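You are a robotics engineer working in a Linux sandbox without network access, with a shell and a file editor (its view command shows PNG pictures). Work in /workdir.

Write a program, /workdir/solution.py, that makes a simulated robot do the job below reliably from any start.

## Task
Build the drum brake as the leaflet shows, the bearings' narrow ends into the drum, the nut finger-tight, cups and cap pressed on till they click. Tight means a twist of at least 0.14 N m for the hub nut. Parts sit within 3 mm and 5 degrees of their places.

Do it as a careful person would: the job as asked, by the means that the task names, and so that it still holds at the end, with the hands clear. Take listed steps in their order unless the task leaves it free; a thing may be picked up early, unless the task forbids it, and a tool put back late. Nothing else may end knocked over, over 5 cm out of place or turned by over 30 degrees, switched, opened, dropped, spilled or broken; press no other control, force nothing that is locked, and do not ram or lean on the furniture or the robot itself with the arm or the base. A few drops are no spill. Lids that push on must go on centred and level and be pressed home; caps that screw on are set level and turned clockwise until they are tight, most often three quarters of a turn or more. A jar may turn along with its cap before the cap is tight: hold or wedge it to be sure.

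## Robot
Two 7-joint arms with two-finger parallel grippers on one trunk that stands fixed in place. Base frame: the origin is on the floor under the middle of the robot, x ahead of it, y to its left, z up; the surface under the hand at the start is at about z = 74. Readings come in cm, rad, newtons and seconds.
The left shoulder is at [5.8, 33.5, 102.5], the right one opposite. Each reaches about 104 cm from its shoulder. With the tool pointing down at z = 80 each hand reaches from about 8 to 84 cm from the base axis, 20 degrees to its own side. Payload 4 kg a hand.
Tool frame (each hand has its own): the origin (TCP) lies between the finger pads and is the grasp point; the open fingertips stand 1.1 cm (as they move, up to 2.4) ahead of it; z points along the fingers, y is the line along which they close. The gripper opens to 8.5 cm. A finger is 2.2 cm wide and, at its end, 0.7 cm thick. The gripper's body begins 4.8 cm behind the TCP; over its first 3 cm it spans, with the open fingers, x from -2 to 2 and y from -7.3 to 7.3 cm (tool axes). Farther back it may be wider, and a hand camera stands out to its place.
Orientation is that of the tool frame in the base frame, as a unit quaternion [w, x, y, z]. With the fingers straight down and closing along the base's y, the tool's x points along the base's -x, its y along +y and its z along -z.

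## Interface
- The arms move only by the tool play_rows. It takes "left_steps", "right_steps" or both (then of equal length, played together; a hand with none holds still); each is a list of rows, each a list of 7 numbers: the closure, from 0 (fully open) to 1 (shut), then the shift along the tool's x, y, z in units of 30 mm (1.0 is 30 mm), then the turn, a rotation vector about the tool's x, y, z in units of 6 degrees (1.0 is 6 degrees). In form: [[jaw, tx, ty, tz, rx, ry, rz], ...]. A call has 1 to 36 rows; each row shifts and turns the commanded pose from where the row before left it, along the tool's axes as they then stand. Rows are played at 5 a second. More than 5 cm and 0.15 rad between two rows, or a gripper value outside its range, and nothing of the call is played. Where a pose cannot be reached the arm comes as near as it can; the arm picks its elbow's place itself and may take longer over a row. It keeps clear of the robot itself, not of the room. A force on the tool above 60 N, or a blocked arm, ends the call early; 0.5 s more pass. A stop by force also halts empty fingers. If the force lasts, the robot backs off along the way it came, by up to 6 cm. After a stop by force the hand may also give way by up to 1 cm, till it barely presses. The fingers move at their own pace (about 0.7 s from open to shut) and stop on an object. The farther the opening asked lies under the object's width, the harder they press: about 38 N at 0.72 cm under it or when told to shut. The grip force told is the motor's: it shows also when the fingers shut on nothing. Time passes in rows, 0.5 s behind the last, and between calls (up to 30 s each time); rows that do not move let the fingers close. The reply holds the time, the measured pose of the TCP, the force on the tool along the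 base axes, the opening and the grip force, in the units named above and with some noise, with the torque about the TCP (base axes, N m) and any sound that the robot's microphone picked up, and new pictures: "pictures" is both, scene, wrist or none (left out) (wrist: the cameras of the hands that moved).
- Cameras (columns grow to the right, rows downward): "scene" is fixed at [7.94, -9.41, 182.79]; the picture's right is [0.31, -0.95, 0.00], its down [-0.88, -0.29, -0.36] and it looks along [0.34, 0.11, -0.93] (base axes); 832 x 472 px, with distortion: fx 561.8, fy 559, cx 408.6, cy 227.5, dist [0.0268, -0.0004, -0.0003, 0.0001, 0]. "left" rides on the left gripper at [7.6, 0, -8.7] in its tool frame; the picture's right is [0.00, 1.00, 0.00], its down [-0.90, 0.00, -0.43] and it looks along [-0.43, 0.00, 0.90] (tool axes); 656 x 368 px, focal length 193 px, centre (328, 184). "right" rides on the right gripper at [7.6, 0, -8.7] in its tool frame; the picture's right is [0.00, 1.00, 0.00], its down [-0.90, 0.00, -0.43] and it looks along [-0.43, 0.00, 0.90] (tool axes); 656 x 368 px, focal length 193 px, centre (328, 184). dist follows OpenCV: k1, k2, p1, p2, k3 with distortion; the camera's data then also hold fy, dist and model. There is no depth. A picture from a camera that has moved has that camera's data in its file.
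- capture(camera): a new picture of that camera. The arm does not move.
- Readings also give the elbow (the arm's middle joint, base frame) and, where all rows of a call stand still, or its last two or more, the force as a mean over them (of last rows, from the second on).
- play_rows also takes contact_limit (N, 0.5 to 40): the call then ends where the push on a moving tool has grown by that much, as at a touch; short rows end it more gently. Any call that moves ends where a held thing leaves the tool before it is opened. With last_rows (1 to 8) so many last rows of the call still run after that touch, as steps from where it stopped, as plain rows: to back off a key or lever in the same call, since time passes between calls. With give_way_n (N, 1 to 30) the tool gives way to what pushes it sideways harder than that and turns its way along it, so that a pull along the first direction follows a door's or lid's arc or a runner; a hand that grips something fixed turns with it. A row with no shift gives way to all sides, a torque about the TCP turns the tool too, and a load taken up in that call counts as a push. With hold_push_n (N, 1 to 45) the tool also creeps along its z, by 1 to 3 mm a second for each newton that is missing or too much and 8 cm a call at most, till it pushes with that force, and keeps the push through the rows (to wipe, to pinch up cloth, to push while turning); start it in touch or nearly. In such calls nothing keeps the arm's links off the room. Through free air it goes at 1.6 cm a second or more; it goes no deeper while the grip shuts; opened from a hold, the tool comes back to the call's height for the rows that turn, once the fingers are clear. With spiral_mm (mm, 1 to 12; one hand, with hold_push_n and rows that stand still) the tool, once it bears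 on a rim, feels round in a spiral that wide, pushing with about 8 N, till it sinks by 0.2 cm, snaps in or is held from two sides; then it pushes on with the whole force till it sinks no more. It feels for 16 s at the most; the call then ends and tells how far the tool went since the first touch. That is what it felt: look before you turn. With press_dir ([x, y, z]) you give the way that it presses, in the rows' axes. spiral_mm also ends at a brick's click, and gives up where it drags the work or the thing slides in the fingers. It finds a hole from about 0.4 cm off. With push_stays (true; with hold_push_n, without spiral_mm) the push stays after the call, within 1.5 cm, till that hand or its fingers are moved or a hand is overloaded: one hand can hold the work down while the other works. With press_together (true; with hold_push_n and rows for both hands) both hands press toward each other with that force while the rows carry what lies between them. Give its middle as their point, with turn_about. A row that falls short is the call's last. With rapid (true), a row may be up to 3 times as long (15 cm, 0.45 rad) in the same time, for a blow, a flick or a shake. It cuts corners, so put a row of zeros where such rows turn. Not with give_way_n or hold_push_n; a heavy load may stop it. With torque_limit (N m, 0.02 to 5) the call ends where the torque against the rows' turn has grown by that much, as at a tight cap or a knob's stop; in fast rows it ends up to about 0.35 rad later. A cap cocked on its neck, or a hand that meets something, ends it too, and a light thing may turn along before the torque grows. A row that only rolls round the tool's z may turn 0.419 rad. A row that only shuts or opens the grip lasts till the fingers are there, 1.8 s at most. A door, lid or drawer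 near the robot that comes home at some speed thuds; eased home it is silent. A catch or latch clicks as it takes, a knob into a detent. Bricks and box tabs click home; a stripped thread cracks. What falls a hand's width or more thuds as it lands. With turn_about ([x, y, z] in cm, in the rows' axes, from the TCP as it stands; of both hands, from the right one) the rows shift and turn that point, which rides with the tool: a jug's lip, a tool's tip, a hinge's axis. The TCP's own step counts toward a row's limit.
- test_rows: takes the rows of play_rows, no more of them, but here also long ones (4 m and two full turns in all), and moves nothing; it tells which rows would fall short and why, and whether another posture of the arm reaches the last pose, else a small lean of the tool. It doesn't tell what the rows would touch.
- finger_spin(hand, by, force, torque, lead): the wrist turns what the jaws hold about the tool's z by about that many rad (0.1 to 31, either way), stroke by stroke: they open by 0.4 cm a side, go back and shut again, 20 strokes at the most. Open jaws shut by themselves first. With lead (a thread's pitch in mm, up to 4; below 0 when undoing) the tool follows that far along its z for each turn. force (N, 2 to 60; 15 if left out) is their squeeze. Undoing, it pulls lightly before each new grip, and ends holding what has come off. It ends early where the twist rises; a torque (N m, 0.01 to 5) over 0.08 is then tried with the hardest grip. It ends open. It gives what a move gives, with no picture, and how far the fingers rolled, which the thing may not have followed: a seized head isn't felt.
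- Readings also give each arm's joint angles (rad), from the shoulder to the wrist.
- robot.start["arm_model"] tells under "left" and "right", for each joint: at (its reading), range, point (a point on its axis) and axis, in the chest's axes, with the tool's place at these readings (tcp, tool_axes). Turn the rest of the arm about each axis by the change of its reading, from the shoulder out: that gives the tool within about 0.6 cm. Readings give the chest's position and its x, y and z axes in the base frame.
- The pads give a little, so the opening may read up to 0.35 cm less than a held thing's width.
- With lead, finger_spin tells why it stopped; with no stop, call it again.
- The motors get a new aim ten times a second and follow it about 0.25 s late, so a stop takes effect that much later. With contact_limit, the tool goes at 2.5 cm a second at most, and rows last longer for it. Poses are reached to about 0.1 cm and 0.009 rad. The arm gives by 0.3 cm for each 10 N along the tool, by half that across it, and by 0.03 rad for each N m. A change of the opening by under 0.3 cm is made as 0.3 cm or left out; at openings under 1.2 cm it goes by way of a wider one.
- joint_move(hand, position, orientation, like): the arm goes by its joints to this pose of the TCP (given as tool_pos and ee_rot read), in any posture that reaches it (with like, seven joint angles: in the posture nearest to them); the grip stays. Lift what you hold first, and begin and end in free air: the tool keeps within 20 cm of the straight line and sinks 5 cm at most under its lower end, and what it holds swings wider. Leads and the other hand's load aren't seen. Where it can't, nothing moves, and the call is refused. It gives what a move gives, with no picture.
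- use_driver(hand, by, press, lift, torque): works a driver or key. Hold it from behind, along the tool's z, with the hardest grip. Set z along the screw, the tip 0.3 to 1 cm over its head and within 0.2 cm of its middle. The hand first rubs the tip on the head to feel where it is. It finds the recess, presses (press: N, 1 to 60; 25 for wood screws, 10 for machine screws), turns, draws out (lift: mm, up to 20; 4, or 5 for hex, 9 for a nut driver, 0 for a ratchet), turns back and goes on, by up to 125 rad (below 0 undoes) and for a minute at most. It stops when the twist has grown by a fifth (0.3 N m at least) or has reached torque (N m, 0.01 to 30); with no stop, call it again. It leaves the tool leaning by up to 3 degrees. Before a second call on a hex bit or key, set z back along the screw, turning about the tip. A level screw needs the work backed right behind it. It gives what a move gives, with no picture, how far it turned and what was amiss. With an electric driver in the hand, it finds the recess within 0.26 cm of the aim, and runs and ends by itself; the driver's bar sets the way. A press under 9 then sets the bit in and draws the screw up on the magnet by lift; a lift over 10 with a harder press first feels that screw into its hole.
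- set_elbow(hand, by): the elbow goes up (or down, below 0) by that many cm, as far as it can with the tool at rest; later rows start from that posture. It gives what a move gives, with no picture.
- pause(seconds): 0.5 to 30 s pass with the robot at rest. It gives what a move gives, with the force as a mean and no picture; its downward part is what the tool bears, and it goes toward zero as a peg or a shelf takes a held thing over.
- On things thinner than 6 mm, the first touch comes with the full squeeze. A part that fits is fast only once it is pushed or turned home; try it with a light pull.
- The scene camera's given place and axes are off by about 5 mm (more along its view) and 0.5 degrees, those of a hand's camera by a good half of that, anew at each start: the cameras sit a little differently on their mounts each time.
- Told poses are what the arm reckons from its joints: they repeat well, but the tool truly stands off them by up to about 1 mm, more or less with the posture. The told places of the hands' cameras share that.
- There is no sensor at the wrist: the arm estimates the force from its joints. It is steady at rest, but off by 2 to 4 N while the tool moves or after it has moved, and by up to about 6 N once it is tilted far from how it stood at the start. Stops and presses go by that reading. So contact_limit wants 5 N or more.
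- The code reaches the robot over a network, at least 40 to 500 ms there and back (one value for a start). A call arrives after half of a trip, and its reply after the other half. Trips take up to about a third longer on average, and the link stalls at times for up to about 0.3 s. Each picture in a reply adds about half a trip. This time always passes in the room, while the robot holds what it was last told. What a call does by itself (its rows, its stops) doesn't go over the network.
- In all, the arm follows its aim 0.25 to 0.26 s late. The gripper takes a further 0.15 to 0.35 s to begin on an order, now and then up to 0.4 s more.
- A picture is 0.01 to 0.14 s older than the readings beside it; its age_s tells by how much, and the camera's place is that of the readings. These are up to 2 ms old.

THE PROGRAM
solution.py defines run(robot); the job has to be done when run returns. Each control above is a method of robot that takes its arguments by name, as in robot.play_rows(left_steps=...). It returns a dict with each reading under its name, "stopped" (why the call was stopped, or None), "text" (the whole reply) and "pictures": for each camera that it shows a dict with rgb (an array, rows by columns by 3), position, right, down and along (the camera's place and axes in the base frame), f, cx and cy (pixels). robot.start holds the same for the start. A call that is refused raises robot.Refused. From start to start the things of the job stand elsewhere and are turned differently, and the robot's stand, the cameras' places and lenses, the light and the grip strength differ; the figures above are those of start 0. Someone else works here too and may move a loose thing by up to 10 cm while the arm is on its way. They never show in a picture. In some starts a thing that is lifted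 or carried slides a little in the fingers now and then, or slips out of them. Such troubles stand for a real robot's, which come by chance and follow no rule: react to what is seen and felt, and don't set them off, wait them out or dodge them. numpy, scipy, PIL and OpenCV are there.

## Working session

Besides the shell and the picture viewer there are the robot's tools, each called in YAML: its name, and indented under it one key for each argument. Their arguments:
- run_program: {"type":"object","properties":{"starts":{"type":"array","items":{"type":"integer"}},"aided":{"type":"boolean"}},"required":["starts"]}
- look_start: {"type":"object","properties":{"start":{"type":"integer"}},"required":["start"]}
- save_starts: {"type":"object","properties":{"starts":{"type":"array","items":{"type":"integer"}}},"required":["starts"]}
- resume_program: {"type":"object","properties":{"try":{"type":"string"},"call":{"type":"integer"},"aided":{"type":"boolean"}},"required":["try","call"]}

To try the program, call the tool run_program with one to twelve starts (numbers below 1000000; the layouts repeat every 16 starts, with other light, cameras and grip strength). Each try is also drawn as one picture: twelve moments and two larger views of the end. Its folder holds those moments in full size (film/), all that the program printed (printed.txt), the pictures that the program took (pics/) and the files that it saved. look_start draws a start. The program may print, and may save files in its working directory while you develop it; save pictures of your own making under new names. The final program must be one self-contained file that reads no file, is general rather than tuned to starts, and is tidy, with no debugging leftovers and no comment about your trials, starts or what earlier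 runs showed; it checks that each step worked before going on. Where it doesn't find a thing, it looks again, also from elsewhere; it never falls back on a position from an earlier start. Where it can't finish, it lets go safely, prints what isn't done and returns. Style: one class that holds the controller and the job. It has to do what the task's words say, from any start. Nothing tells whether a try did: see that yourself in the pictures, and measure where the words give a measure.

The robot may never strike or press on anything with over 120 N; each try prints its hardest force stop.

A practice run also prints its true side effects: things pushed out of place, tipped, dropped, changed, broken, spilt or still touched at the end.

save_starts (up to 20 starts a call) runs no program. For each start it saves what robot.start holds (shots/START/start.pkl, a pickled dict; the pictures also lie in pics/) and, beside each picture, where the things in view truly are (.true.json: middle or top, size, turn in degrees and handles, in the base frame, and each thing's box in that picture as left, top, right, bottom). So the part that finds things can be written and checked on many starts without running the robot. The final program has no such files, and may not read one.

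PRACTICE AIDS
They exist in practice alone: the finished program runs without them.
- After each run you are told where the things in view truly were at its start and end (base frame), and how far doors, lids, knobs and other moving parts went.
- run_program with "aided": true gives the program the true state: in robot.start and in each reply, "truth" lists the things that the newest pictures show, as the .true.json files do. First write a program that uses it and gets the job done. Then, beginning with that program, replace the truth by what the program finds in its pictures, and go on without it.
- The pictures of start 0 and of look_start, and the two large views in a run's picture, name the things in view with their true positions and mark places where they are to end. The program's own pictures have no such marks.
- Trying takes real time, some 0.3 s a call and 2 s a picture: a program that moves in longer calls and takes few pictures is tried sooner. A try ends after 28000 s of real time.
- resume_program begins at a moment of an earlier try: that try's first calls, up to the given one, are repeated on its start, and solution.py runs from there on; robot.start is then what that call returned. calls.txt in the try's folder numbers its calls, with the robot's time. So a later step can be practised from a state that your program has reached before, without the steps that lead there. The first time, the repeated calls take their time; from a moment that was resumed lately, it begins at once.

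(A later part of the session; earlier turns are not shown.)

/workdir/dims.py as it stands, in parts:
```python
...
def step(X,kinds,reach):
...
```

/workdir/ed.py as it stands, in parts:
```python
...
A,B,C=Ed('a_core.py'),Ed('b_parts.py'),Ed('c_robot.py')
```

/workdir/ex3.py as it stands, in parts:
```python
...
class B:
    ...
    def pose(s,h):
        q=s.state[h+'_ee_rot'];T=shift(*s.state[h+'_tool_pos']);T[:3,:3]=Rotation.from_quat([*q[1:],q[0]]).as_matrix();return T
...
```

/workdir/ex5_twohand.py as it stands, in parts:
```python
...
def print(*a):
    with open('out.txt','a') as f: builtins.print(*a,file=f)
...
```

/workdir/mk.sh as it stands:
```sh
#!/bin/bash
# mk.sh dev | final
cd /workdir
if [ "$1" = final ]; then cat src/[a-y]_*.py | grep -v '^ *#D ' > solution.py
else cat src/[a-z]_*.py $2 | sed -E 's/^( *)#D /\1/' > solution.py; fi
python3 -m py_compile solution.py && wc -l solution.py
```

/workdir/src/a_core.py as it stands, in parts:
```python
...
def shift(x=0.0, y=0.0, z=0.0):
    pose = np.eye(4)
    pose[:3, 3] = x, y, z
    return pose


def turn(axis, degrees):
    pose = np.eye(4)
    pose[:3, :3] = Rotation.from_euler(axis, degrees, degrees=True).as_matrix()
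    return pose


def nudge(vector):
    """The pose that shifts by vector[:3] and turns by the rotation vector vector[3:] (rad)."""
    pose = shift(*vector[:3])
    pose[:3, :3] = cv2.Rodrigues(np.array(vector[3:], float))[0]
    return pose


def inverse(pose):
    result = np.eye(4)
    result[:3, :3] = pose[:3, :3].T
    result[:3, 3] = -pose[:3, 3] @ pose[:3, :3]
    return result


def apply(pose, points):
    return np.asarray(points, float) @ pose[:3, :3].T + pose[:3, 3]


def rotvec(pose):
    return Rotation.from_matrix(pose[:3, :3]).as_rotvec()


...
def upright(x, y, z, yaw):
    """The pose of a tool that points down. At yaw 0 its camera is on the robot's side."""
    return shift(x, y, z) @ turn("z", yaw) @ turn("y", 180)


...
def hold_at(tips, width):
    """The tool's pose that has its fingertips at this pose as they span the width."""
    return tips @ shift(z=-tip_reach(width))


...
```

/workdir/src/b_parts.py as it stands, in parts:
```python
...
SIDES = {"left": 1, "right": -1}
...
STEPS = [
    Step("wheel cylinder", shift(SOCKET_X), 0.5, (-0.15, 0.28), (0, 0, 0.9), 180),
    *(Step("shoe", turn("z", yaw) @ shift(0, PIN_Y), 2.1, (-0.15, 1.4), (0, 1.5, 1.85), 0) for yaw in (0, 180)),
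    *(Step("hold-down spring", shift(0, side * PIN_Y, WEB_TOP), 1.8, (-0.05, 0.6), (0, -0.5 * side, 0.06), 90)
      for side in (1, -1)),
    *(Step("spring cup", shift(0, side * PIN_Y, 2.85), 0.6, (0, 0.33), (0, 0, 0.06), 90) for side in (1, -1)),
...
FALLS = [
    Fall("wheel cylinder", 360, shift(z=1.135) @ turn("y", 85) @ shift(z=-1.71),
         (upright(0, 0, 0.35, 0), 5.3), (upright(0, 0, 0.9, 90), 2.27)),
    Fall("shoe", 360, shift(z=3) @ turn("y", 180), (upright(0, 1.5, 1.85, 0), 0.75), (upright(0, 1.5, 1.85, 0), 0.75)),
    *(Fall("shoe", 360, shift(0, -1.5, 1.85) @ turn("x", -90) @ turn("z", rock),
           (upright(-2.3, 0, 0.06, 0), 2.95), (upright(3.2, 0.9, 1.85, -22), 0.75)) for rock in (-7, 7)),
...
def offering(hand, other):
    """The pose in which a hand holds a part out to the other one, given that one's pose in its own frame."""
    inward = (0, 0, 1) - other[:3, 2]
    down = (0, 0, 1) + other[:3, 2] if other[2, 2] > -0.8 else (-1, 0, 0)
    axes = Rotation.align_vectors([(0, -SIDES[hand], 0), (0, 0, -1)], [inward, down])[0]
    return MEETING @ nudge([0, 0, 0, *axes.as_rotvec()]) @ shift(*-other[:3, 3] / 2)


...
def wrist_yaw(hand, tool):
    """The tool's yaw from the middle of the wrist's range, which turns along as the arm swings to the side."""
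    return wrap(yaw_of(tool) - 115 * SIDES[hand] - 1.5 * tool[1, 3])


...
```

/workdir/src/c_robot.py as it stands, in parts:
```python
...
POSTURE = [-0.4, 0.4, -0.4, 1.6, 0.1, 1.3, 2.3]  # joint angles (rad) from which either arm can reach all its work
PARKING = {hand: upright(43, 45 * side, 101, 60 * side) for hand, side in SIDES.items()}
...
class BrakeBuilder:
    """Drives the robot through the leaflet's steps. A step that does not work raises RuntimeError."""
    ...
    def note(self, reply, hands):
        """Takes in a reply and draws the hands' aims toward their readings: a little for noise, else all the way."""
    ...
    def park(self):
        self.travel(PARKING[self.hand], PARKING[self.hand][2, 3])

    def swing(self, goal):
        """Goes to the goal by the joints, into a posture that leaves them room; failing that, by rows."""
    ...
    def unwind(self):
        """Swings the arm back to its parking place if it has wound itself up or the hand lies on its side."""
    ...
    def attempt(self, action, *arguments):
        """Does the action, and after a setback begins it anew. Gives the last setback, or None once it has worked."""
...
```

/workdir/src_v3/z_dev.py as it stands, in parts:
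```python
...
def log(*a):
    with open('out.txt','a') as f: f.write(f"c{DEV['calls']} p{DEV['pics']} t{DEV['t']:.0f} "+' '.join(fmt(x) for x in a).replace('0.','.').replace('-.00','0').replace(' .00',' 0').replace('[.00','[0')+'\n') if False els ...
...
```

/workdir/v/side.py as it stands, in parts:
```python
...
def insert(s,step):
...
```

```bash
cd /workdir && cat > /tmp/a.py <<'E'
import pickle,numpy as np,glob
np.set_printoptions(precision=2,suppress=True,linewidth=200)
for d in ['runs/037_start64','runs/037_start66','runs/037_start69']:
    J=pickle.load(open(d+'/joints.pkl','rb'))
    print(d)
    last={}
    for i,j in enumerate(J):
        h=j[0]
        if h not in last or (j[4][1]<0)!=(last[h][4][1]<0):
            if h in last: print('   was',last[h][:3],np.array(last[h][4]))
            print(i,j[:3],np.array(j[3]),np.array(j[4]))
        last[h]=j
E
python3 /tmp/a.py | cut -c1-170 | head -60; grep -n "swing\|unwind" runs/037_start6[46]/out.txt | cut -c1-150
```

```text
runs/037_start64
0 ('right', 0, [43.02, -45.01, 101.01]) [-0.    0.5   0.87 -0.  ] [-0.49  0.24 -0.22  1.7   0.06  1.2   2.35]
1 ('left', 0, [42.98, 45.05, 100.97]) [ 0.   -0.5   0.87  0.  ] [-0.49  0.24 -0.22  1.71  0.06  1.2   2.35]
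   was ('right', 0, [43.02, -44.98, 101.04]) [-0.45  0.24 -0.16  1.71  0.04  1.2   2.37]
103 ('right', 0, [41.88, -10.53, 110.47]) [-0.36  0.93 -0.01  0.  ] [-2.19 -0.35 -1.86  1.75 -1.02  1.63  0.47]
   was ('right', 10, [59.9, -24.66, 102.99]) [-2.52 -0.82 -1.9   1.07 -0.77  1.69  0.04]
447 ('right', 10, [42.98, -44.97, 100.98]) [-0.    0.5   0.86  0.  ] [-0.54  0.25 -0.27  1.71  0.07  1.2   2.33]
runs/037_start66
0 ('right', 0, [42.95, -45.03, 101.07]) [ 0.    0.5   0.87 -0.  ] [-0.5   0.24 -0.24  1.71  0.06  1.2   2.35]
1 ('left', 0, [42.94, 45.02, 101.02]) [-0.   -0.5   0.87  0.  ] [-0.52  0.24 -0.25  1.71  0.06  1.2   2.34]
   was ('right', 0, [42.98, -45.01, 101.07]) [-0.48  0.24 -0.2   1.71  0.05  1.2   2.36]
103 ('right', 0, [41.97, -10.39, 110.41]) [-0.35  0.94 -0.    0.  ] [-2.2  -0.34 -1.89  1.74 -1.    1.61  0.45]
   was ('right', 10, [57.55, -21.12, 102.93]) [-2.41 -0.78 -1.9   1.15 -0.73  1.65 -0.08]
386 ('right', 10, [42.99, -45.03, 100.98]) [-0.    0.5   0.87  0.  ] [-0.54  0.25 -0.28  1.71  0.07  1.2   2.34]
runs/037_start69
0 ('right', 0, [42.95, -45.02, 100.98]) [0.   0.5  0.87 0.  ] [-0.5   0.24 -0.22  1.71  0.05  1.2   2.35]
1 ('left', 0, [42.98, 45.03, 101.02]) [-0.   -0.5   0.87 -0.  ] [-0.5   0.25 -0.23  1.7   0.06  1.2   2.35]
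   was ('left', 0, [43.06, 44.98, 101.02]) [-0.57  0.25 -0.32  1.71  0.09  1.2   2.32]
79 ('left', 0, [41.78, 10.27, 110.53]) [0.36 0.93 0.   0.01] [-2.14 -0.38 -1.78  1.75 -1.04  1.66  0.49]
   was ('left', 0, [42.3, 38.33, 116.22]) [-2.49 -0.25 -2.    1.33 -0.22  1.7   2.04]
107 ('left', 0, [42.96, 45.05, 100.98]) [ 0.   -0.5   0.86 -0.  ] [-0.55  0.24 -0.28  1.71  0.07  1.2   2.33]
runs/037_start64/out.txt:15:c55 p21 t135 NOTE unwind [-1.27 1.32 -0.34 1.67 -0.63 1.32 2.77]
runs/037_start64/out.txt:32:c99 p37 t274 NOTE no swing left
runs/037_start64/out.txt:35:c112 p38 t316 NOTE no swing right
runs/037_start64/out.txt:38:c115 p38 t324 NOTE unwind [-2.76 -0.32 -2.14 1.60 -0.27 1.38 2.75]
runs/037_start64/out.txt:39:c116 p38 t326 NOTE no swing right
runs/037_start64/out.txt:223:c444 p119 t967 NOTE unwind [-2.46 -0.96 -1.89 1.32 -0.90 1.46 -0.22]
runs/037_start64/out.txt:322:c634 p170 t1551 NOTE unwind [-1.38 1.45 -0.69 1.81 -0.43 0.96 2.54]
runs/037_start64/out.txt:332:c660 p179 t1616 NOTE no swing right
runs/037_start66/out.txt:20:c73 p28 t176 NOTE unwind [-1.16 1.32 -0.30 1.62 -0.73 1.34 2.77]
runs/037_start66/out.txt:30:c99 p37 t254 NOTE no swing left
runs/037_start66/out.txt:33:c112 p38 t293 NOTE no swing right
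runs/037_start66/out.txt:36:c115 p38 t300 NOTE unwind [-2.78 -0.32 -2.15 1.59 -0.27 1.38 2.75]
runs/037_start66/out.txt:37:c116 p38 t303 NOTE no swing right
runs/037_start66/out.txt:187:c383 p106 t765 NOTE unwind [-2.35 -0.95 -1.86 1.39 -0.91 1.45 -0.42]
runs/037_start66/out.txt:254:c515 p138 t1036 NOTE unwind [-1.26 1.35 -0.54 1.84 -0.64 1.00 2.73]
runs/037_start66/out.txt:285:c576 p155 t1320 NOTE unwind [-1.41 1.47 -0.75 1.82 -0.36 0.92 2.48]
```

```bash
cd /workdir && cat arm.py; sed -n 28,42p runs/037_start64/out.txt | cut -c1-200; echo; sed -n 8,45p runs/037_start69/out.txt | cut -c1-200; grep -n "joint_move" runs/037_start69/calls.txt | head -12 | cut -c1-300
```

```text
import numpy as np
S=np.array([5.8,-33.5,102.5])
def tau(tip,lean,sw,az=None,m=2.5):
    tip=np.array(tip,float);d=tip-S;a=np.arctan2(d[1],d[0]) if az is None else np.radians(az)
    z=np.array([np.cos(a)*np.sin(lean),np.sin(a)*np.sin(lean),-np.cos(lean)]);W=tip-33*z
    l=W-S;D=np.linalg.norm(l);l/=D;cb=(42.08**2+D*D-31.43**2)/(2*42.08*D)
    if cb>1: return np.nan,np.nan,np.nan
    up=np.array([0,0,1])-l[2]*l;up/=np.linalg.norm(up);side=np.cross(l,up)
    u=cb*l+np.sqrt(1-cb*cb)*(np.cos(sw)*up+np.sin(sw)*side);f=(W-S-42.08*u)/31.43
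    M=(2.09+.4208*m)*u+(.94+.3143*m)*f+(.32+.33*m)*z
    return 9.81*M[:2]@u[:2]/np.linalg.norm(u[:2]),np.arccos(f@z),S[2]+42.08*u[2]
if __name__=='__main__':
    np.set_printoptions(precision=1,suppress=True,linewidth=170)
    for tip in((50,-17,79),(62.2,-20.5,79),(72,-20,79),(54,-2,98.4),(54,1,98.4),(54,3,94),(54,3,84.5),(60,6,94),(60,6,84.5)):
        print(tip,*[np.array([tau(tip,np.radians(l),np.radians(s))[0] for s in(0,25,50)]+[np.degrees(tau(tip,np.radians(l),.44)[1])]) for l in(0,20,35,45)])
c91 p35 t253   grasp left 0.00 yaw 109.24 lean 0.00
c94 p36 t262   inspect 0.00 0.65 283 moved [0.01 0.01 -0.20] TRUE [38.4, 45.8] foot 73.9 yaw 19.0 tilt 85 [38.41 45.72 109.04]
c96 p36 t267   gripped F[-2.20 1.60 -0.30] gap 5.33
c98 p37 t270   hold 0.63 0.00 [-0.01 -0.02 -0.03 -0.14 0.59 -0.05] TRUE [38.4, 45.8] foot 74.9 yaw 19.0 tilt 85 [0.02 -0.02 -0.07 -0.09 0.71 -0.02] at [38.43 45.71 75.03] F[-2.00 1.60 -4.50] gap 5.33
c99 p37 t274 NOTE no swing left
c101 p38 t283   hold 0.56 0.00 [0.03 -0.00 -0.03 -0.04 -0.29 -0.13] TRUE [41.9, 0.0] foot 96.9 yaw 180.0 tilt 42 [0.10 -0.00 -0.10 0.03 -0.77 -0.05] at [41.90 -0.69 98.11] F[-0.10 3.70 -3.70] gap 5.33
c106 p38 t297 NOTE met [-0.09 0.03 0.00] F[0.80 -0.70 0.40] gap 3.6
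c112 p38 t316 NOTE no swing right
c113 p38 t322 SETBACK it has to be laid down in the open for a proper hold
c113 p38 t322 STEP wheel cylinder 3
c115 p38 t324 NOTE unwind [-2.76 -0.32 -2.14 1.60 -0.27 1.38 2.75]
c116 p38 t326 NOTE no swing right
c119 p38 t340   put down [36.00 1.00 74.06] 0.11 F[1.20 -0.40 0.30] gap 2.28
c122 p38 t344   grasp left 1.15 yaw 109.04 lean 0.00
c125 p39 t354 NOTE lies [89.20 12.80]

c41 p18 t103   grasp right 0.00 yaw -37.87 lean 0.00
c44 p19 t108   inspect 0.00 0.73 283 moved [0.01 -0.01 -0.26] TRUE [42.4, -18.9] foot 74.0 yaw -128.0 tilt 0 [42.38 -18.91 141.88]
c46 p19 t111   gripped F[-0.80 -1.30 -0.70] gap 5.33
c48 p20 t113   hold 0.69 -0.00 [0.02 -0.00 0.01 -0.28 -0.37 0.23] TRUE [42.4, -18.9] foot 75.0 yaw -128.0 tilt 0 [0.07 -0.00 0.01 -0.21 -1.85 0.31] at [42.38 -18.88 74.99] F[-0.60 -0.30 -3.60] gap 5.3
c49 p20 t115   >> [stopped in row 5 (right hand): the held thing left the tool; the commanded pose is now the measured one]
c49 p20 t115 SETBACK it slipped out of the fingers
c49 p20 t115 STEP wheel cylinder 1
c64 p26 t141 SURVEY missing []
c64 p26 t141 NOTE odd wheel cylinder [37.40 -18.70 75.20] 85
c64 p26 t141   grasp right 1.14 yaw -134.86 lean 0.00
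c67 p27 t168 NOTE lies [1.60 108.70]
c67 p27 t168   inspect 1.00 0.61 239 moved [-0.01 -0.02 -0.17] TRUE [37.4, -18.7] foot 73.9 yaw -45.0 tilt 85 [37.46 -18.70 -135.03]
c67 p27 t168   grasp right 0.00 yaw -135.03 lean 0.00
c70 p28 t177   inspect 0.00 0.67 295 moved [-0.04 0.01 -0.18] TRUE [37.4, -18.7] foot 73.9 yaw -45.0 tilt 85 [37.49 -18.69 -135.22]
c72 p28 t181   gripped F[-0.70 0.50 0.60] gap 5.33
c74 p29 t184   hold 0.64 0.00 [-0.02 0.01 0.01 0.14 0.47 -0.10] TRUE [37.4, -18.8] foot 74.8 yaw -45.0 tilt 85 [-0.04 0.01 0.01 0.13 0.64 -0.14] at [37.47 -18.73 74.97] F[0.10 0.90 -1.70] gap 5.33
c75 p29 t189 NOTE no swing right
c77 p30 t197   hold 0.51 0.04 [-0.05 -0.01 -0.09 -0.32 -0.95 0.30] TRUE [41.9, 0.1] foot 96.8 yaw -180.0 tilt 39 [0.07 -0.00 -0.24 -0.24 -1.52 0.20] at [41.95 0.69 98.12] F[-1.70 1.50 -1.00] gap 5.33
c82 p30 t210 NOTE met [-0.04 -0.00 0.05] F[-0.60 0.70 -0.20] gap 3.55
c88 p30 t229 NOTE no swing left
c89 p30 t234 SETBACK it has to be laid down in the open for a proper hold
c89 p30 t234 STEP wheel cylinder 2
c91 p30 t236 NOTE unwind [-2.74 -0.34 -2.09 1.59 -0.30 1.38 2.78]
c92 p30 t239 NOTE no swing left
c94 p30 t248   >> [left hand out of reach, approached as far as the arm can: row 25 (row 25: joint 3, 7 at its end (1 is at the shoulder); short by 2.0 cm and 0.087 rad)]
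c94 p30 t248 SETBACK the arm fell short
c94 p30 t248 STEP wheel cylinder 3
c96 p30 t250 NOTE unwind [-2.26 -0.47 -3.04 1.44 -0.04 1.23 3.07]
c97 p30 t252 NOTE no swing left
c99 p30 t264   >> [left hand out of reach, approached as far as the arm can: row 25 (row 25: joint 3, 7 at its end (1 is at the shoulder); short by 2.0 cm and 0.087 rad)]
c99 p30 t264 SETBACK the arm fell short
c99 p30 t264 STEP wheel cylinder 4
c101 p30 t266 NOTE unwind [-2.26 -0.48 -3.04 1.43 -0.04 1.23 3.07]
c102 p30 t268 NOTE no swing left
c104 p30 t276   >> [heard: thud stopped in row 5 (left hand): the held thing left the tool; the commanded pose is now the measured one]
c104 p30 t276 SETBACK it slipped out of the fingers
c104 p30 t276 STEP wheel cylinder 5
c106 p30 t278 NOTE unwind [-2.56 -0.26 -2.15 1.68 -0.22 1.32 2.78]
1:1 2.8 s joint_move
2:2 5.2 s joint_move
80:80 205.8 s joint_move
88:88 228.6 s joint_move
108:108 285.9 s joint_move
137:137 377.5 s joint_move
145:145 400.4 s joint_move
146:146 403.7 s joint_move
177:177 494.6 s joint_move
178:178 504.0 s joint_move
205:205 586.5 s joint_move
209:209 596.5 s joint_move
```

```bash
cd /workdir && cat > kin.py <<'E'
from lib import *
from scipy.optimize import least_squares
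st=pickle.load(open('shots/0/start.pkl','rb'))
def fk(h,q,elbow=False):
    m=st['arm_model'][h];T=np.eye(4)
    for k,(a,p,ax,x) in enumerate(zip(m['at'],m['point'],m['axis'],q)):
        if elbow and k==3: return apply(T,p)+[0,0,102.49]
        T=T@shift(*p)@nudge([0,0,0,*(np.array(ax)*(x-a))])@shift(*-np.array(p))
    E=np.eye(4);E[:3,:3]=np.array(m['tool_axes']).T;E[:3,3]=m['tcp']
    return shift(0,0,102.49)@T@E
def ik(h,goal,like,w=0.02):
    R=np.array(st['arm_model'][h]['range'])
    def res(q):
        e=inverse(goal)@fk(h,q);return np.r_[e[:3,3],30*rotvec(e),w*(q-like)]
    r=least_squares(res,np.clip(like,R[:,0]+.01,R[:,1]-.01),bounds=R.T);return r.x,np.linalg.norm(r.fun[:6])
def dev(h,q0,q1):
    P=np.array([fk(h,q)[:3,3] for q in np.linspace(q0,q1,21)]);d=P[-1]-P[0];L=np.linalg.norm(d)
    t=np.clip((P-P[0])@d/max(L*L,1e-9),0,1)
    return np.linalg.norm(P-P[0]-t[:,None]*d,axis=1).max(),min(P[0,2],P[-1,2])-P[:,2].min()
if __name__=='__main__':
    m=st['arm_model']['right'];print({k:np.array(v) for k,v in m.items() if k in('range',)})
    for d,rng in(('runs/037_start69',range(73,95)),('runs/037_start64',range(97,118))):
        J=pickle.load(open(d+'/joints.pkl','rb'))
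        for i in rng:
            j=J[i];q=np.array(j[4]);T=fk(j[0],q);s,e=ik(j[0],T,np.array(POSTURE))
            if i and np.abs(q-J[i-1][4]).max()>.03: print(i,j[0],j[2],q,'z',T[:3,2],'ik',s,round(e,2))
E
python3 kin.py
```

```text
{'range': array([[-3.05,  3.05],
       [-2.2 ,  2.2 ],
       [-3.05,  3.05],
       [ 0.03,  2.53],
       [-3.05,  3.05],
       [-2.04,  2.04],
       [-3.05,  3.05]])}
74 right [42.94, -45.01, 100.95] [-0.55  0.24 -0.3   1.71  0.08  1.19  2.32] z [ 0.   -0.01 -1.  ] ik [-0.56  0.24 -0.31  1.71  0.09  1.19  2.32] 0.0
75 right [41.92, -0.96, 99.98] [ 0.13  0.33 -0.22  1.93 -0.9   0.84 -1.28] z [ 0.    0.68 -0.73] ik [-0.34  1.5  -2.18  1.91  1.34  1.37  3.05] 0.0
77 left [43.06, 44.98, 101.02] [-0.57  0.25 -0.32  1.71  0.09  1.2   2.32] z [ 0.  0. -1.] ik [-0.56  0.25 -0.31  1.71  0.08  1.2   2.32] 0.0
79 left [41.78, 10.27, 110.53] [-2.14 -0.38 -1.78  1.75 -1.04  1.66  0.49] z [ 0.01 -0.67 -0.74] ik [-0.25  0.16 -0.35  1.76 -0.72  1.23  0.15] 0.0
80 left [41.82, 3.52, 103.03] [-2.06 -0.52 -1.85  1.88 -1.21  1.51  0.56] z [ 0.01 -0.67 -0.74] ik [-0.04  0.27 -0.34  1.89 -0.79  0.92  0.19] 0.0
81 left [41.86, 0.89, 100.07] [-2.04 -0.58 -1.9   1.91 -1.29  1.46  0.59] z [ 0.01 -0.67 -0.74] ik [ 0.05  0.33 -0.33  1.92 -0.85  0.81  0.22] 0.0
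84 right [41.96, -1.01, 99.98] [ 0.12  0.33 -0.22  1.93 -0.9   0.85 -1.28] z [ 0.    0.68 -0.74] ik [-0.34  1.5  -2.18  1.91  1.34  1.37  3.05] 0.0
86 right [41.93, -10.5, 110.23] [-0.05  0.16 -0.11  1.77 -0.77  1.26 -1.35] z [ 0.    0.68 -0.74] ik [-0.33  1.48 -2.62  1.76  1.22  1.81  3.05] 0.0
87 right [43.01, -44.99, 101.01] [-0.5   0.24 -0.24  1.71  0.06  1.2   2.35] z [-0. -0. -1.] ik [-0.56  0.25 -0.31  1.71  0.08  1.2   2.33] 0.0
88 left [43.09, 44.96, 100.96] [-2.76 -0.37 -2.11  1.69 -0.33  1.26  2.81] z [-0.  0. -1.] ik [-0.56  0.25 -0.31  1.71  0.09  1.2   2.32] 0.0
90 left [43.12, 45.01, 104.99] [-2.74 -0.34 -2.09  1.59 -0.3   1.38  2.78] z [-0.  0. -1.] ik [-0.56  0.22 -0.31  1.61  0.07  1.32  2.33] 0.0
91 left [43.11, 44.96, 116.97] [-2.72 -0.35 -1.92  1.23 -0.34  1.77  2.09] z [-0.  0. -1.] ik [-0.48  0.2  -0.22  1.25  0.04  1.7   1.65] 0.0
92 left [42.98, 44.97, 100.89] [-2.77 -0.38 -2.12  1.69 -0.34  1.27  2.81] z [-0. -0. -1.] ik [-0.56  0.25 -0.31  1.7   0.08  1.2   2.32] 0.0
93 left [37.91, -4.08, 94.51] [-2.27 -0.51 -3.06  1.51 -0.04  1.12  3.06] z [ 0.01  0.01 -1.  ] ik [ 0.43  0.62 -0.72  1.49  0.44  1.19  2.62] 0.0
98 left [43.06, 44.96, 100.97] [-0.48  0.24 -0.2   1.71  0.05  1.2   2.35] z [ 0. -0. -1.] ik [-0.56  0.25 -0.31  1.71  0.08  1.2   2.32] 0.0
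99 left [41.93, 1.02, 99.93] [ 0.21  0.32 -0.1   1.93 -0.94  0.89 -1.26] z [-0.   -0.68 -0.73] ik [-0.35  1.49 -2.16  1.91  1.33  1.34  3.05] 0.0
101 right [43.02, -44.98, 101.05] [-0.45  0.24 -0.16  1.71  0.04  1.2   2.37] z [-0. -0. -1.] ik [-0.56  0.25 -0.31  1.71  0.08  1.2   2.33] 0.0
103 right [41.88, -10.53, 110.47] [-2.19 -0.35 -1.86  1.75 -1.02  1.63  0.47] z [ 0.01  0.68 -0.74] ik [-0.25  0.17 -0.35  1.77 -0.73  1.24  0.16] 0.0
104 right [41.84, -3.62, 103.14] [-2.11 -0.48 -1.94  1.88 -1.19  1.46  0.54] z [ 0.01  0.68 -0.74] ik [-0.04  0.27 -0.34  1.9  -0.81  0.93  0.2 ] 0.0
105 right [41.82, -1.05, 100.19] [-2.09 -0.54 -1.97  1.91 -1.27  1.43  0.57] z [-0.    0.68 -0.74] ik [ 0.04  0.33 -0.33  1.92 -0.86  0.83  0.22] 0.0
108 left [41.93, 1.03, 99.93] [ 0.21  0.32 -0.1   1.93 -0.94  0.88 -1.26] z [-0.   -0.68 -0.73] ik [-0.36  1.48 -2.15  1.91  1.32  1.33  3.05] 0.0
110 left [41.91, 10.57, 110.2] [ 0.04  0.15  0.01  1.78 -0.79  1.28 -1.35] z [ 0.   -0.68 -0.73] ik [-0.35  1.47 -2.6   1.76  1.2   1.78  3.05] 0.0
111 left [43.0, 45.0, 101.02] [-0.5   0.24 -0.23  1.71  0.06  1.2   2.35] z [ 0. -0. -1.] ik [-0.56  0.25 -0.31  1.71  0.08  1.2   2.33] 0.0
112 right [42.86, -44.97, 101.14] [-2.77 -0.36 -2.13  1.7  -0.31  1.26  2.78] z [-0.   -0.01 -1.  ] ik [-0.56  0.24 -0.31  1.71  0.09  1.2   2.31] 0.0
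114 right [42.85, -44.89, 105.16] [-2.76 -0.32 -2.14  1.6  -0.27  1.38  2.75] z [-0.  0. -1.] ik [-0.56  0.21 -0.31  1.61  0.07  1.33  2.34] 0.0
115 right [42.88, -44.91, 117.09] [-2.72 -0.34 -1.94  1.23 -0.32  1.77  2.07] z [ 0. -0. -1.] ik [-0.48  0.19 -0.22  1.25  0.04  1.7   1.65] 0.0
116 right [42.93, -44.92, 100.99] [-2.78 -0.36 -2.15  1.69 -0.31  1.26  2.79] z [-0. -0. -1.] ik [-0.56  0.25 -0.31  1.71  0.08  1.2   2.33] 0.0
117 right [36.02, 1.01, 79.86] [-2.11 -0.69 -2.78  1.81 -0.35  0.7   2.99] z [ 0.  0. -1.] ik [ 0.51  0.74 -0.52  1.8   0.53  0.74  2.16] 0.0
```

```bash
cd /workdir && grep -n "def yaw_of" -A4 src/a_core.py; cat > /tmp/a.py <<'E'
import sys;sys.path.insert(0,'.')
from kin import *
P0=np.array([-.3,.4,-.3,1.7,-.7,1.2,0])
for fall in FALLS:
  if not fall.second: continue
  for flip in (0,180):
    keeper,other='right','left'
    held=inverse(hold_at(*fall.first)@turn('z',flip));hold=hold_at(*fall.second)
    offer=offering(keeper,held@fall.lie@hold);pose=offer@held@fall.lie
    goal=max(pose@hold,pose@hold@turn('z',180),key=lambda t:t[0,0]+t[2,0])@shift(z=-14)
    qp=ik(keeper,PARKING[keeper],np.array(POSTURE))[0]
    a,e=ik(keeper,offer,P0);b,f=ik(other,goal,P0)
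    print(f'{fall.name[:8]:8} {flip:3}',a,round(e,1),np.array(dev(keeper,qp,a)).round(),round(np.radians(wrist_yaw(keeper,offer)),1),'|',b,round(f,1),np.array(dev(other,qp,b)).round(),round(-np.radians(wrist_yaw(other,goal)),1))
E
python3 /tmp/a.py
```

```text
53:def yaw_of(pose):
54-    """The turn about the vertical, read from the y axis, so that it serves for tools and parts alike."""
55-    return np.degrees(np.arctan2(-pose[0, 1], pose[1, 1]))
56-
57-
wheel cy   0 [ 0.12  0.33 -0.23  1.92 -0.89  0.84 -1.3 ] 0.0 [4. 1.] -2.7 | [-0.28  0.18 -0.38  1.76 -0.72  1.24  0.16] 0.0 [3. 0.] -0.9
wheel cy 180 [-0.46  0.57 -1.1   1.91 -0.27  0.59  1.29] 0.0 [7. 3.] 0.5 | [-0.28  0.18 -0.38  1.76 -0.72  1.24  0.16] 0.0 [3. 0.] -0.9
shoe       0 [-0.81  1.69 -1.54  2.13  0.26  0.26  1.42] 0.0 [19. 18.] 0.5 | [-1.15  1.56 -1.43  2.03 -0.1   0.7   1.78] 0.0 [15. 15.] 0.9
shoe     180 [-0.81  1.69 -1.54  2.13  0.26  0.26  1.42] 0.0 [19. 18.] 0.5 | [-1.15  1.56 -1.43  2.03 -0.1   0.7   1.78] 0.0 [15. 15.] 0.9
shoe       0 [ 0.18  0.29 -0.13  2.04 -1.03  0.86 -2.71] 0.0 [3. 1.] 2.0 | [-0.36  0.26 -0.45  1.7  -0.72  1.24  0.69] 0.0 [3. 0.] -0.2
shoe     180 [-0.12  0.33 -0.51  2.03 -0.92  0.75  0.33] 0.0 [4. 1.] -1.1 | [-0.36  0.26 -0.45  1.7  -0.72  1.24  0.69] 0.0 [3. 0.] -0.2
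shoe       0 [ 0.17  0.28 -0.12  2.04 -1.02  0.87 -2.71] 0.0 [3. 1.] 2.1 | [-0.34  0.25 -0.41  1.71 -0.73  1.25  0.46] 0.0 [3. 0.] -0.5
shoe     180 [-0.13  0.33 -0.51  2.03 -0.91  0.76  0.33] 0.0 [4. 1.] -1.1 | [-0.34  0.25 -0.41  1.71 -0.73  1.25  0.46] 0.0 [3. 0.] -0.5
strut      0 [-0.1   0.42 -0.47  1.87 -0.81  0.81  0.24] 0.0 [4. 1.] -1.1 | [-0.32  0.12 -0.35  1.86 -0.79  1.25  0.27] 0.0 [3. 0.] -0.8
strut    180 [ 0.22  0.38 -0.03  1.88 -0.99  0.94 -2.76] 0.0 [3. 1.] 2.0 | [-0.32  0.12 -0.35  1.86 -0.79  1.25  0.27] 0.0 [3. 0.] -0.8
return s   0 [-0.17  0.45 -0.5   1.91 -0.93  0.81  0.4 ] 0.0 [4. 2.] -1.1 | [-0.39  0.16 -0.34  1.93 -0.87  1.27  0.41] 0.0 [3. 0.] -0.8
return s 180 [ 0.13  0.4  -0.08  1.92 -1.09  0.96 -2.62] 0.0 [3. 1.] 2.0 | [-0.39  0.16 -0.34  1.93 -0.87  1.27  0.41] 0.0 [3. 0.] -0.8
return s   0 [-0.36  0.84 -0.51  2.14 -1.48  1.21  2.9 ] 0.0 [6. 5.] 0.5 | [-1.13  1.62 -1.39  2.03 -0.05  0.67  1.79] 0.0 [15. 14.] 0.9
return s 180 [-0.79  1.75 -1.5   2.12  0.31  0.24  1.45] 0.0 [19. 17.] 0.5 | [-1.14  1.53 -1.49  2.05 -0.12  0.67  1.72] 0.0 [16. 15.] 0.9
large be   0 [-0.77  1.69 -1.54  2.13  0.3   0.22  1.39] 0.0 [19. 19.] 0.5 | [-0.73  0.93 -0.53  2.06 -1.08  1.28  1.2 ] 0.0 [8. 6.] -2.3
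large be 180 [-0.77  1.69 -1.54  2.13  0.3   0.22  1.39] 0.0 [19. 19.] 0.5 | [-0.73  0.93 -0.53  2.06 -1.08  1.28  1.2 ] 0.0 [8. 6.] -2.3
small be   0 [-0.78  1.69 -1.54  2.13  0.29  0.23  1.39] 0.0 [19. 19.] 0.5 | [-0.74  0.94 -0.53  2.06 -1.07  1.28  1.19] 0.0 [8. 6.] -2.3
small be 180 [-0.78  1.69 -1.54  2.13  0.29  0.23  1.39] 0.0 [19. 19.] 0.5 | [-0.74  0.94 -0.53  2.06 -1.07  1.28  1.19] 0.0 [8. 6.] -2.3
cap        0 [-0.78  1.69 -1.54  2.13  0.29  0.23  1.39] 0.0 [19. 19.] 0.5 | [-0.74  0.94 -0.53  2.06 -1.07  1.28  1.19] 0.0 [8. 6.] -2.3
cap      180 [-0.78  1.69 -1.54  2.13  0.29  0.23  1.39] 0.0 [19. 19.] 0.5 | [-0.74  0.94 -0.53  2.06 -1.07  1.28  1.19] 0.0 [8. 6.] -2.3
cap        0 [ 0.08  0.35 -0.25  1.95 -0.96  0.85 -1.21] 0.0 [4. 1.] -2.7 | [-0.31  0.19 -0.37  1.79 -0.77  1.24  0.23] 0.0 [3. 0.] -0.8
cap      180 [-0.52  0.63 -1.18  1.93 -0.22  0.55  1.28] 0.0 [7. 4.] 0.5 | [-0.31  0.19 -0.37  1.79 -0.77  1.24  0.23] 0.0 [3. 0.] -0.8
```

```bash
cd /workdir && cat > /tmp/a.py <<'E'
import sys;sys.path.insert(0,'.')
from kin import *
qp=np.array([-.55,.24,-.28,1.71,.07,1.2,2.33])
for n,q in (('refused',[-2.72,-0.35,-1.92,1.23,-0.34,1.77,2.09]),('refused',[-2.04,-.58,-1.9,1.91,-1.29,1.46,.59]),('ok',[-2.49,-.25,-2,1.33,-.22,1.7,2.04]),('ok',[-2.52,-.82,-1.9,1.07,-.77,1.69,.04]),('ok',[-2.19,-.35,-1.86,1.75,-1.02,1.63,.47])):
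    print(n,dev('left',np.array(q),qp))
E
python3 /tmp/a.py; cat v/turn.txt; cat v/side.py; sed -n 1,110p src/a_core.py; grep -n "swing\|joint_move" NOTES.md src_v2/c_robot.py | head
```

```text
refused (np.float64(4.567297865798002), np.float64(0.0))
refused (np.float64(10.897241311058542), np.float64(0.0))
ok (np.float64(4.750594675095825), np.float64(0.0))
ok (np.float64(22.584361493092054), np.float64(0.0))
ok (np.float64(6.568760503075763), np.float64(0.0))
s.dropped={f.name for f in FALLS};s.hand='left';s.park();s.hand='right';s.park();s.survey()
log('NOTE found',[(p.name[:9],FALLS.index(p.kind.fall) if False else [f is p.kind.fall for f in FALLS].index(True) if p.kind.fall else '-',p.pose[:2,3].round()) for p in s.loose if p.name in s.dropped])
for p in [p for p in s.loose if p.kind.fall]:
    s.loose=[q for q in s.loose if q is not p];log('STEP',p.name,0);keep=s.loose
    try: s.pick([x for x in STEPS if x.name==p.name][0],p)
    except (RuntimeError,s.robot.Refused) as e: log('SETBACK',e)
    s.recover()
    if s.loose: s.look();log('NOTE now',tru(p.name,s.loose[0].pose))
    else: s.loose=keep+[p]

ATTEMPTS=8
PLANS=[(3,5,13),(4,6,14),(0,13,14),(5,13,14)]
_insert=BrakeBuilder.insert
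def insert(s,step):
    seed=int(abs(s.robot.start['left_tool_pos'][0])*100)
    k=len(s.built)
    if k in PLANS[seed%len(PLANS)] and k not in DEV.setdefault('did',[]):
        DEV['did'].append(k);side=SIDES[s.hand]
        spot=s.free_spot(s.taken._replace(pose=shift(45,30*side)@turn('z',110*side)))
        c=s.held[:3,3]
        s.travel(spot@upright(0,0,3.2,0)@turn('y',80)@shift(*-c),95);at=(s.tool()@s.held)[:3,3]
        s.held=None;s.dropped.add(step.name);s.grip(s.opening()+.7);s.stay(5);s.look()
        log('NOTE DROP',at.round(1),tru(step.name,shift(*at[:2],74)))
        raise RuntimeError('dropped')
    return _insert(s,step)
BrakeBuilder.insert=insert
"""Builds the drum brake of the leaflet with two arms.

Lengths are in cm, forces in N and angles in degrees. A pose is a 4 x 4 matrix.
Parts are found by fitting the edges of simple solid models to the hand cameras' pictures.
"""
from collections import namedtuple
from itertools import cycle, product

import cv2
import numpy as np
from scipy import ndimage
from scipy.optimize import linear_sum_assignment
from scipy.spatial import cKDTree
from scipy.spatial.transform import Rotation


# ---------------------------------------------------------------- poses

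def shift(x=0.0, y=0.0, z=0.0):
    pose = np.eye(4)
    pose[:3, 3] = x, y, z
    return pose


def turn(axis, degrees):
    pose = np.eye(4)
    pose[:3, :3] = Rotation.from_euler(axis, degrees, degrees=True).as_matrix()
    return pose


def nudge(vector):
    """The pose that shifts by vector[:3] and turns by the rotation vector vector[3:] (rad)."""
    pose = shift(*vector[:3])
    pose[:3, :3] = cv2.Rodrigues(np.array(vector[3:], float))[0]
    return pose


def inverse(pose):
    result = np.eye(4)
    result[:3, :3] = pose[:3, :3].T
    result[:3, 3] = -pose[:3, 3] @ pose[:3, :3]
    return result


def apply(pose, points):
    return np.asarray(points, float) @ pose[:3, :3].T + pose[:3, 3]


def rotvec(pose):
    return Rotation.from_matrix(pose[:3, :3]).as_rotvec()


def yaw_of(pose):
    """The turn about the vertical, read from the y axis, so that it serves for tools and parts alike."""
    return np.degrees(np.arctan2(-pose[0, 1], pose[1, 1]))


def tilt_of(pose):
    return np.degrees(np.arccos(np.clip(pose[2, 2], -1, 1)))


def angle_between(first, second):
    return np.degrees(np.linalg.norm(rotvec(inverse(first) @ second)))


def wrap(angle, period=360.0):
    return (angle + period / 2) % period - period / 2


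def distance(first, second):
    return np.linalg.norm(first[:3, 3] - second[:3, 3])


def upright(x, y, z, yaw):
    """The pose of a tool that points down. At yaw 0 its camera is on the robot's side."""
    return shift(x, y, z) @ turn("z", yaw) @ turn("y", 180)


def route(start, *legs):
    """The poses, one for each row, along legs that are each a goal and the longest step toward it."""
    poses = []
    for goal, step in legs:
        way, spin = goal[:3, 3] - start[:3, 3], rotvec(inverse(start) @ goal)
        count = 1 + int(max(np.linalg.norm(way) / step, np.linalg.norm(spin) / min(0.14, 0.06 * step)))
        poses += [shift(*way * share) @ start @ nudge([0, 0, 0, *spin * share])
                  for share in np.arange(1, count + 1) / count]
        start = goal
    return poses


def curve(start, goal, centre):
    """The places a third and two thirds along a spiral that leads round the centre from the start to the goal."""
    first, last = (complex(*(pose - centre)[:2, 3]) for pose in (start, goal))
    places = first * (last / first) ** (np.array([1, 2]) / 3)
    return centre[:2, 3] + np.column_stack([places.real, places.imag])


# ---------------------------------------------------------------- solid models

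# An outline that is turned about z by +-span degrees (round) or drawn along z over span (not round).
Solid = namedtuple("Solid", "round outline span pose")
# A picture with its edge directions (grain), the camera's pose and the solids that stand in its sight.
View = namedtuple("View", "image grain tool camera focal centre screens")


def lathe(outline, pose=np.eye(4), arc=180.0):
    return Solid(True, np.array(outline, float), arc, pose)


def tube(radius, low, high, bore=0.0, pose=np.eye(4), arc=180.0):
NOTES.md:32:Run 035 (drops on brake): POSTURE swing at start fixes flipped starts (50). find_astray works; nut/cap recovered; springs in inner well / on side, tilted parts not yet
src_v2/c_robot.py:150:            self.note(self.robot.joint_move(hand=self.hand, position=parking[:3, 3].tolist(), orientation=[w, x, y, z],
src_v2/c_robot.py:275:            swing = abs(yaw - wrist_yaw(hand, self.aim[hand])) / 100
src_v2/c_robot.py:280:            return (crowding(tool, grasp.width + SLACK, points) + strain + swing
```

```bash
cd /workdir && cat ed.py && python3 - <<'E'
from ed import *
A('from scipy.optimize import linear_sum_assignment','from scipy.optimize import least_squares, linear_sum_assignment')
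A('''

# ---------------------------------------------------------------- solid models
''','''

def posture_for(arm, goal, easy):
    """The joint angles near the easy ones with which the arm's model has its tool at the goal."""
    def misfit(angles):
        pose = inverse(goal)
        for angle, at, point, axis in zip(angles, arm["at"], np.array(arm["point"]), np.array(arm["axis"])):
            pose = pose @ nudge([*point, *axis * (angle - at)]) @ shift(*-point)
        pose = pose @ frame(arm["tcp"], arm["tool_axes"])
        return [*pose[:3, 3], *30 * rotvec(pose), *0.02 * (angles - easy)]

    return least_squares(misfit, easy, bounds=np.transpose(arm["range"])).x.tolist()


# ---------------------------------------------------------------- solid models
''')
A('''def inverse(pose):''','''def frame(origin, axes):
    return nudge([*origin, *Rotation.from_matrix(np.transpose(axes)).as_rotvec()])


def inverse(pose):''')
C('''            axes = Rotation.from_matrix(np.transpose([picture[key] for key in ("right", "down", "along")]))
            self.mount[hand] = inverse(self.aim[hand]) @ nudge([*picture["position"], *axes.as_rotvec()])
''','''            camera = frame(picture["position"], [picture[key] for key in ("right", "down", "along")])
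            self.mount[hand] = inverse(self.aim[hand]) @ camera
''')
C('POSTURE = [-0.4, 0.4, -0.4, 1.6, 0.1, 1.3, 2.3]','POSTURE = [-0.3, 0.4, -0.3, 1.7, -0.3, 1.2, 0.1]')
C('''        try:
            reply = self.robot.joint_move(hand=self.hand, position=goal[:3, 3].tolist(), orientation=[w, x, y, z],
                                          like=POSTURE)
        except self.robot.Refused:
            #D log("NOTE no swing", self.hand)
''','''        chest = frame(self.readings["chest position"], self.readings["chest axes"])
        posture = posture_for(self.robot.start["arm_model"][self.hand], inverse(chest) @ goal, POSTURE)
        try:
            reply = self.robot.joint_move(hand=self.hand, position=goal[:3, 3].tolist(), orientation=[w, x, y, z],
                                          like=posture)
            #D log("  swung", self.hand, posture, reply[self.hand + "_joint angles"])
        except self.robot.Refused:
            #D log("NOTE no swing", self.hand, posture, sys.exc_info()[1])
''')
C('''        for step in STEPS:
            self.balked, self.taken = [], None
            setback = setback or self.attempt(self.fit_drum if step.name == "drum" else self.fit_part, step)
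            if not setback:
''','''        while not setback and len(self.built) < len(STEPS):
            step, self.balked, self.taken = STEPS[len(self.built)], [], None
            setback = self.attempt(self.fit_drum if step.name == "drum" else self.fit_part, step)
            if not setback:
''')
E
python3 -c "
import pickle;s=pickle.load(open('shots/0/start.pkl','rb'));print([k for k in s if 'chest' in k],s['chest axes'])"
cat > v/sw.py <<'E'

def build(s):
    for hand in ("right", "left"):
        s.hand = hand;s.swing(PARKING[hand])
    s.plates={h:shift(54,3,79) for h in SIDES}
    seed=int(abs(s.robot.start['left_tool_pos'][0])*100)
    for k,flip in ((0,0),(0,180),(1,0),(2,0),(4,180),(6,0),(7,0)):
        fall=FALLS[k];keeper,other=('right','left') if (k+seed)%2 else ('left','right')
        held=inverse(hold_at(*fall.first)@turn('z',flip));hold=hold_at(*fall.second)
        offer=offering(keeper,held@fall.lie@hold);pose=offer@held@fall.lie
        goal=max(pose@hold,pose@hold@turn('z',180),key=lambda t:t[0,0]+t[2,0])@shift(z=-14)
        log('CASE',k,flip)
        for h,g in ((keeper,offer),(other,goal),(other,PARKING[other]),(keeper,PARKING[keeper])):
            s.hand=h
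            try: s.swing(g)
            except RuntimeError as e: log('ERR',e)
    s.hand='left'
    for p,like in (([43,20,110],[-2.3,-.35,-2,1.5,-.3,1.5,1.5]),):
        g=upright(*p,60);x,y,z,w=Rotation.from_matrix(g[:3,:3]).as_quat().tolist()
        s.note(s.robot.joint_move(hand='left',position=p,orientation=[w,x,y,z],like=like),['left']);log('flipped',s.readings['left_joint angles'])
        s.park();s.unwind()
BrakeBuilder.build=build
E
./mk.sh dev v/sw.py
```

```text
class Ed:
    def __init__(s,p): s.p='src/'+p;s.s=open(s.p).read()
    def __call__(s,a,b):
        assert s.s.count(a)==1,(s.s.count(a),a)
        s.s=s.s.replace(a,b);open(s.p,'w').write(s.s)
A,B,C=Ed('a_core.py'),Ed('b_parts.py'),Ed('c_robot.py')
['chest position', 'chest axes'] [[1.0, 0.0, 0.0], [0.0, 1.0, 0.0], [0.0, 0.0, 1.0]]
1651 solution.py
```

run_program:
  starts: [0,50]
  aided: true

```text
start 0: the program ran to its end; ended at 203 s after 34 calls; force stops 0; side effects: none; picture: runs/038_start0/film.png
truly, at the start (base frame, cm): wheel cylinder middle [39.5, -9.4, 75.8], turned -76.0 degrees; lined shoe middle [54.0, 18.6, 75.5], turned 86.0 degrees; hold-down spring middle [39.8, 8.1, 74.5], turned -81.0 degrees; lined shoe middle [51.7, 31.3, 75.5], turned 73.0 degrees; hold-down spring middle [34.3, 6.8, 74.5], turned -65.0 degrees; adjuster strut middle [32.0, 27.8, 74.8], turned -109.0 degrees; return spring middle [39.4, 19.0, 74.6], turned -86.0 degrees; large bearing middle [33.4, -22.0, 74.7], turned -86.0 degrees; hub drum middle [55.9, -21.2, 77.3], turned -87.0 degrees; small bearing middle [40.6, -24.5, 74.6], turned -88.0 degrees; thrust washer middle [41.4, -38.0, 75.3], turned -117.0 degrees; spring cup middle [43.0, -2.0, 74.4], turned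 -60.0 degrees; spring cup middle [39.9, -15.6, 74.4], turned -88.0 degrees; hub nut middle [34.8, -32.0, 74.6], turned -75.0 degrees; grease cap middle [52.3, -41.2, 75.9], turned -101.0 degrees; washer rest middle [41.4, -38.0, 74.6], turned -117.0 degrees
truly, at the end (base frame, cm): wheel cylinder middle [39.5, -9.4, 75.8], turned -76.0 degrees; lined shoe middle [54.0, 18.6, 75.5], turned 86.0 degrees; hold-down spring middle [39.8, 8.1, 74.5], turned -81.0 degrees; lined shoe middle [51.7, 31.3, 75.5], turned 73.0 degrees; hold-down spring middle [34.3, 6.8, 74.5], turned -65.0 degrees; adjuster strut middle [32.0, 27.8, 74.8], turned -109.0 degrees; return spring middle [39.4, 19.0, 74.6], turned -86.0 degrees; large bearing middle [33.4, -22.0, 74.7], turned -86.0 degrees; hub drum middle [55.9, -21.2, 77.3], turned -87.0 degrees; small bearing middle [40.6, -24.5, 74.6], turned -88.0 degrees; thrust washer middle [41.4, -38.0, 75.3], turned -117.0 degrees; spring cup middle [43.0, -2.0, 74.4], turned -60.0 degrees; spring cup middle [39.9, -15.6, 74.4], turned -88.0 degrees; hub nut middle [34.8, -32.0, 74.6], turned -75.0 degrees; grease cap middle [52.3, -41.2, 75.9], turned -101.0 degrees; washer rest middle [41.4, -38.0, 74.6], turned -117.0 degrees

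start 50: the program ran to its end; ended at 245 s after 34 calls; force stops 0; side effects: none; picture: runs/038_start50/film.png
truly, at the start (base frame, cm): wheel cylinder middle [30.8, -12.2, 75.8], turned -83.0 degrees; lined shoe middle [60.2, 15.6, 75.5], turned 85.0 degrees; hold-down spring middle [44.0, 11.3, 74.5], turned -55.0 degrees; lined shoe middle [52.8, 28.4, 75.5], turned 59.0 degrees; hold-down spring middle [34.1, 9.3, 74.5], turned -123.0 degrees; adjuster strut middle [31.3, 26.4, 74.8], turned -99.0 degrees; return spring middle [39.3, 29.7, 74.6], turned -78.0 degrees; large bearing middle [38.4, -21.5, 74.7], turned -60.0 degrees; hub drum middle [54.3, -17.0, 77.3], turned -96.0 degrees; small bearing middle [31.4, -19.2, 74.6], turned -95.0 degrees; thrust washer middle [39.8, -41.5, 75.3], turned -65.0 degrees; spring cup middle [41.1, 2.9, 74.4], turned -120.0 degrees; spring cup middle [40.5, 8.8, 74.4], turned -83.0 degrees; hub nut middle [38.9, -31.7, 74.6], turned -112.0 degrees; grease cap middle [64.6, -41.0, 75.9], turned -112.0 degrees
truly, at the end (base frame, cm): wheel cylinder middle [30.8, -12.2, 75.8], turned -83.0 degrees; lined shoe middle [60.2, 15.6, 75.5], turned 85.0 degrees; hold-down spring middle [44.0, 11.3, 74.5], turned -55.0 degrees; lined shoe middle [52.8, 28.4, 75.5], turned 59.0 degrees; hold-down spring middle [34.1, 9.3, 74.5], turned -123.0 degrees; adjuster strut middle [31.3, 26.4, 74.8], turned -99.0 degrees; return spring middle [39.3, 29.7, 74.6], turned -78.0 degrees; large bearing middle [38.4, -21.5, 74.7], turned -60.0 degrees; hub drum middle [54.3, -17.0, 77.3], turned -96.0 degrees; small bearing middle [31.4, -19.2, 74.6], turned -95.0 degrees; thrust washer middle [39.8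, -41.5, 75.3], turned -65.0 degrees; spring cup middle [41.1, 2.9, 74.4], turned -120.0 degrees; spring cup middle [40.5, 8.8, 74.4], turned -83.0 degrees; hub nut middle [38.9, -31.7, 74.6], turned -112.0 degrees; grease cap middle [64.6, -41.0, 75.9], turned -112.0 degrees; washer rest middle [39.8, -41.5, 74.6], turned -65.0 degrees
```

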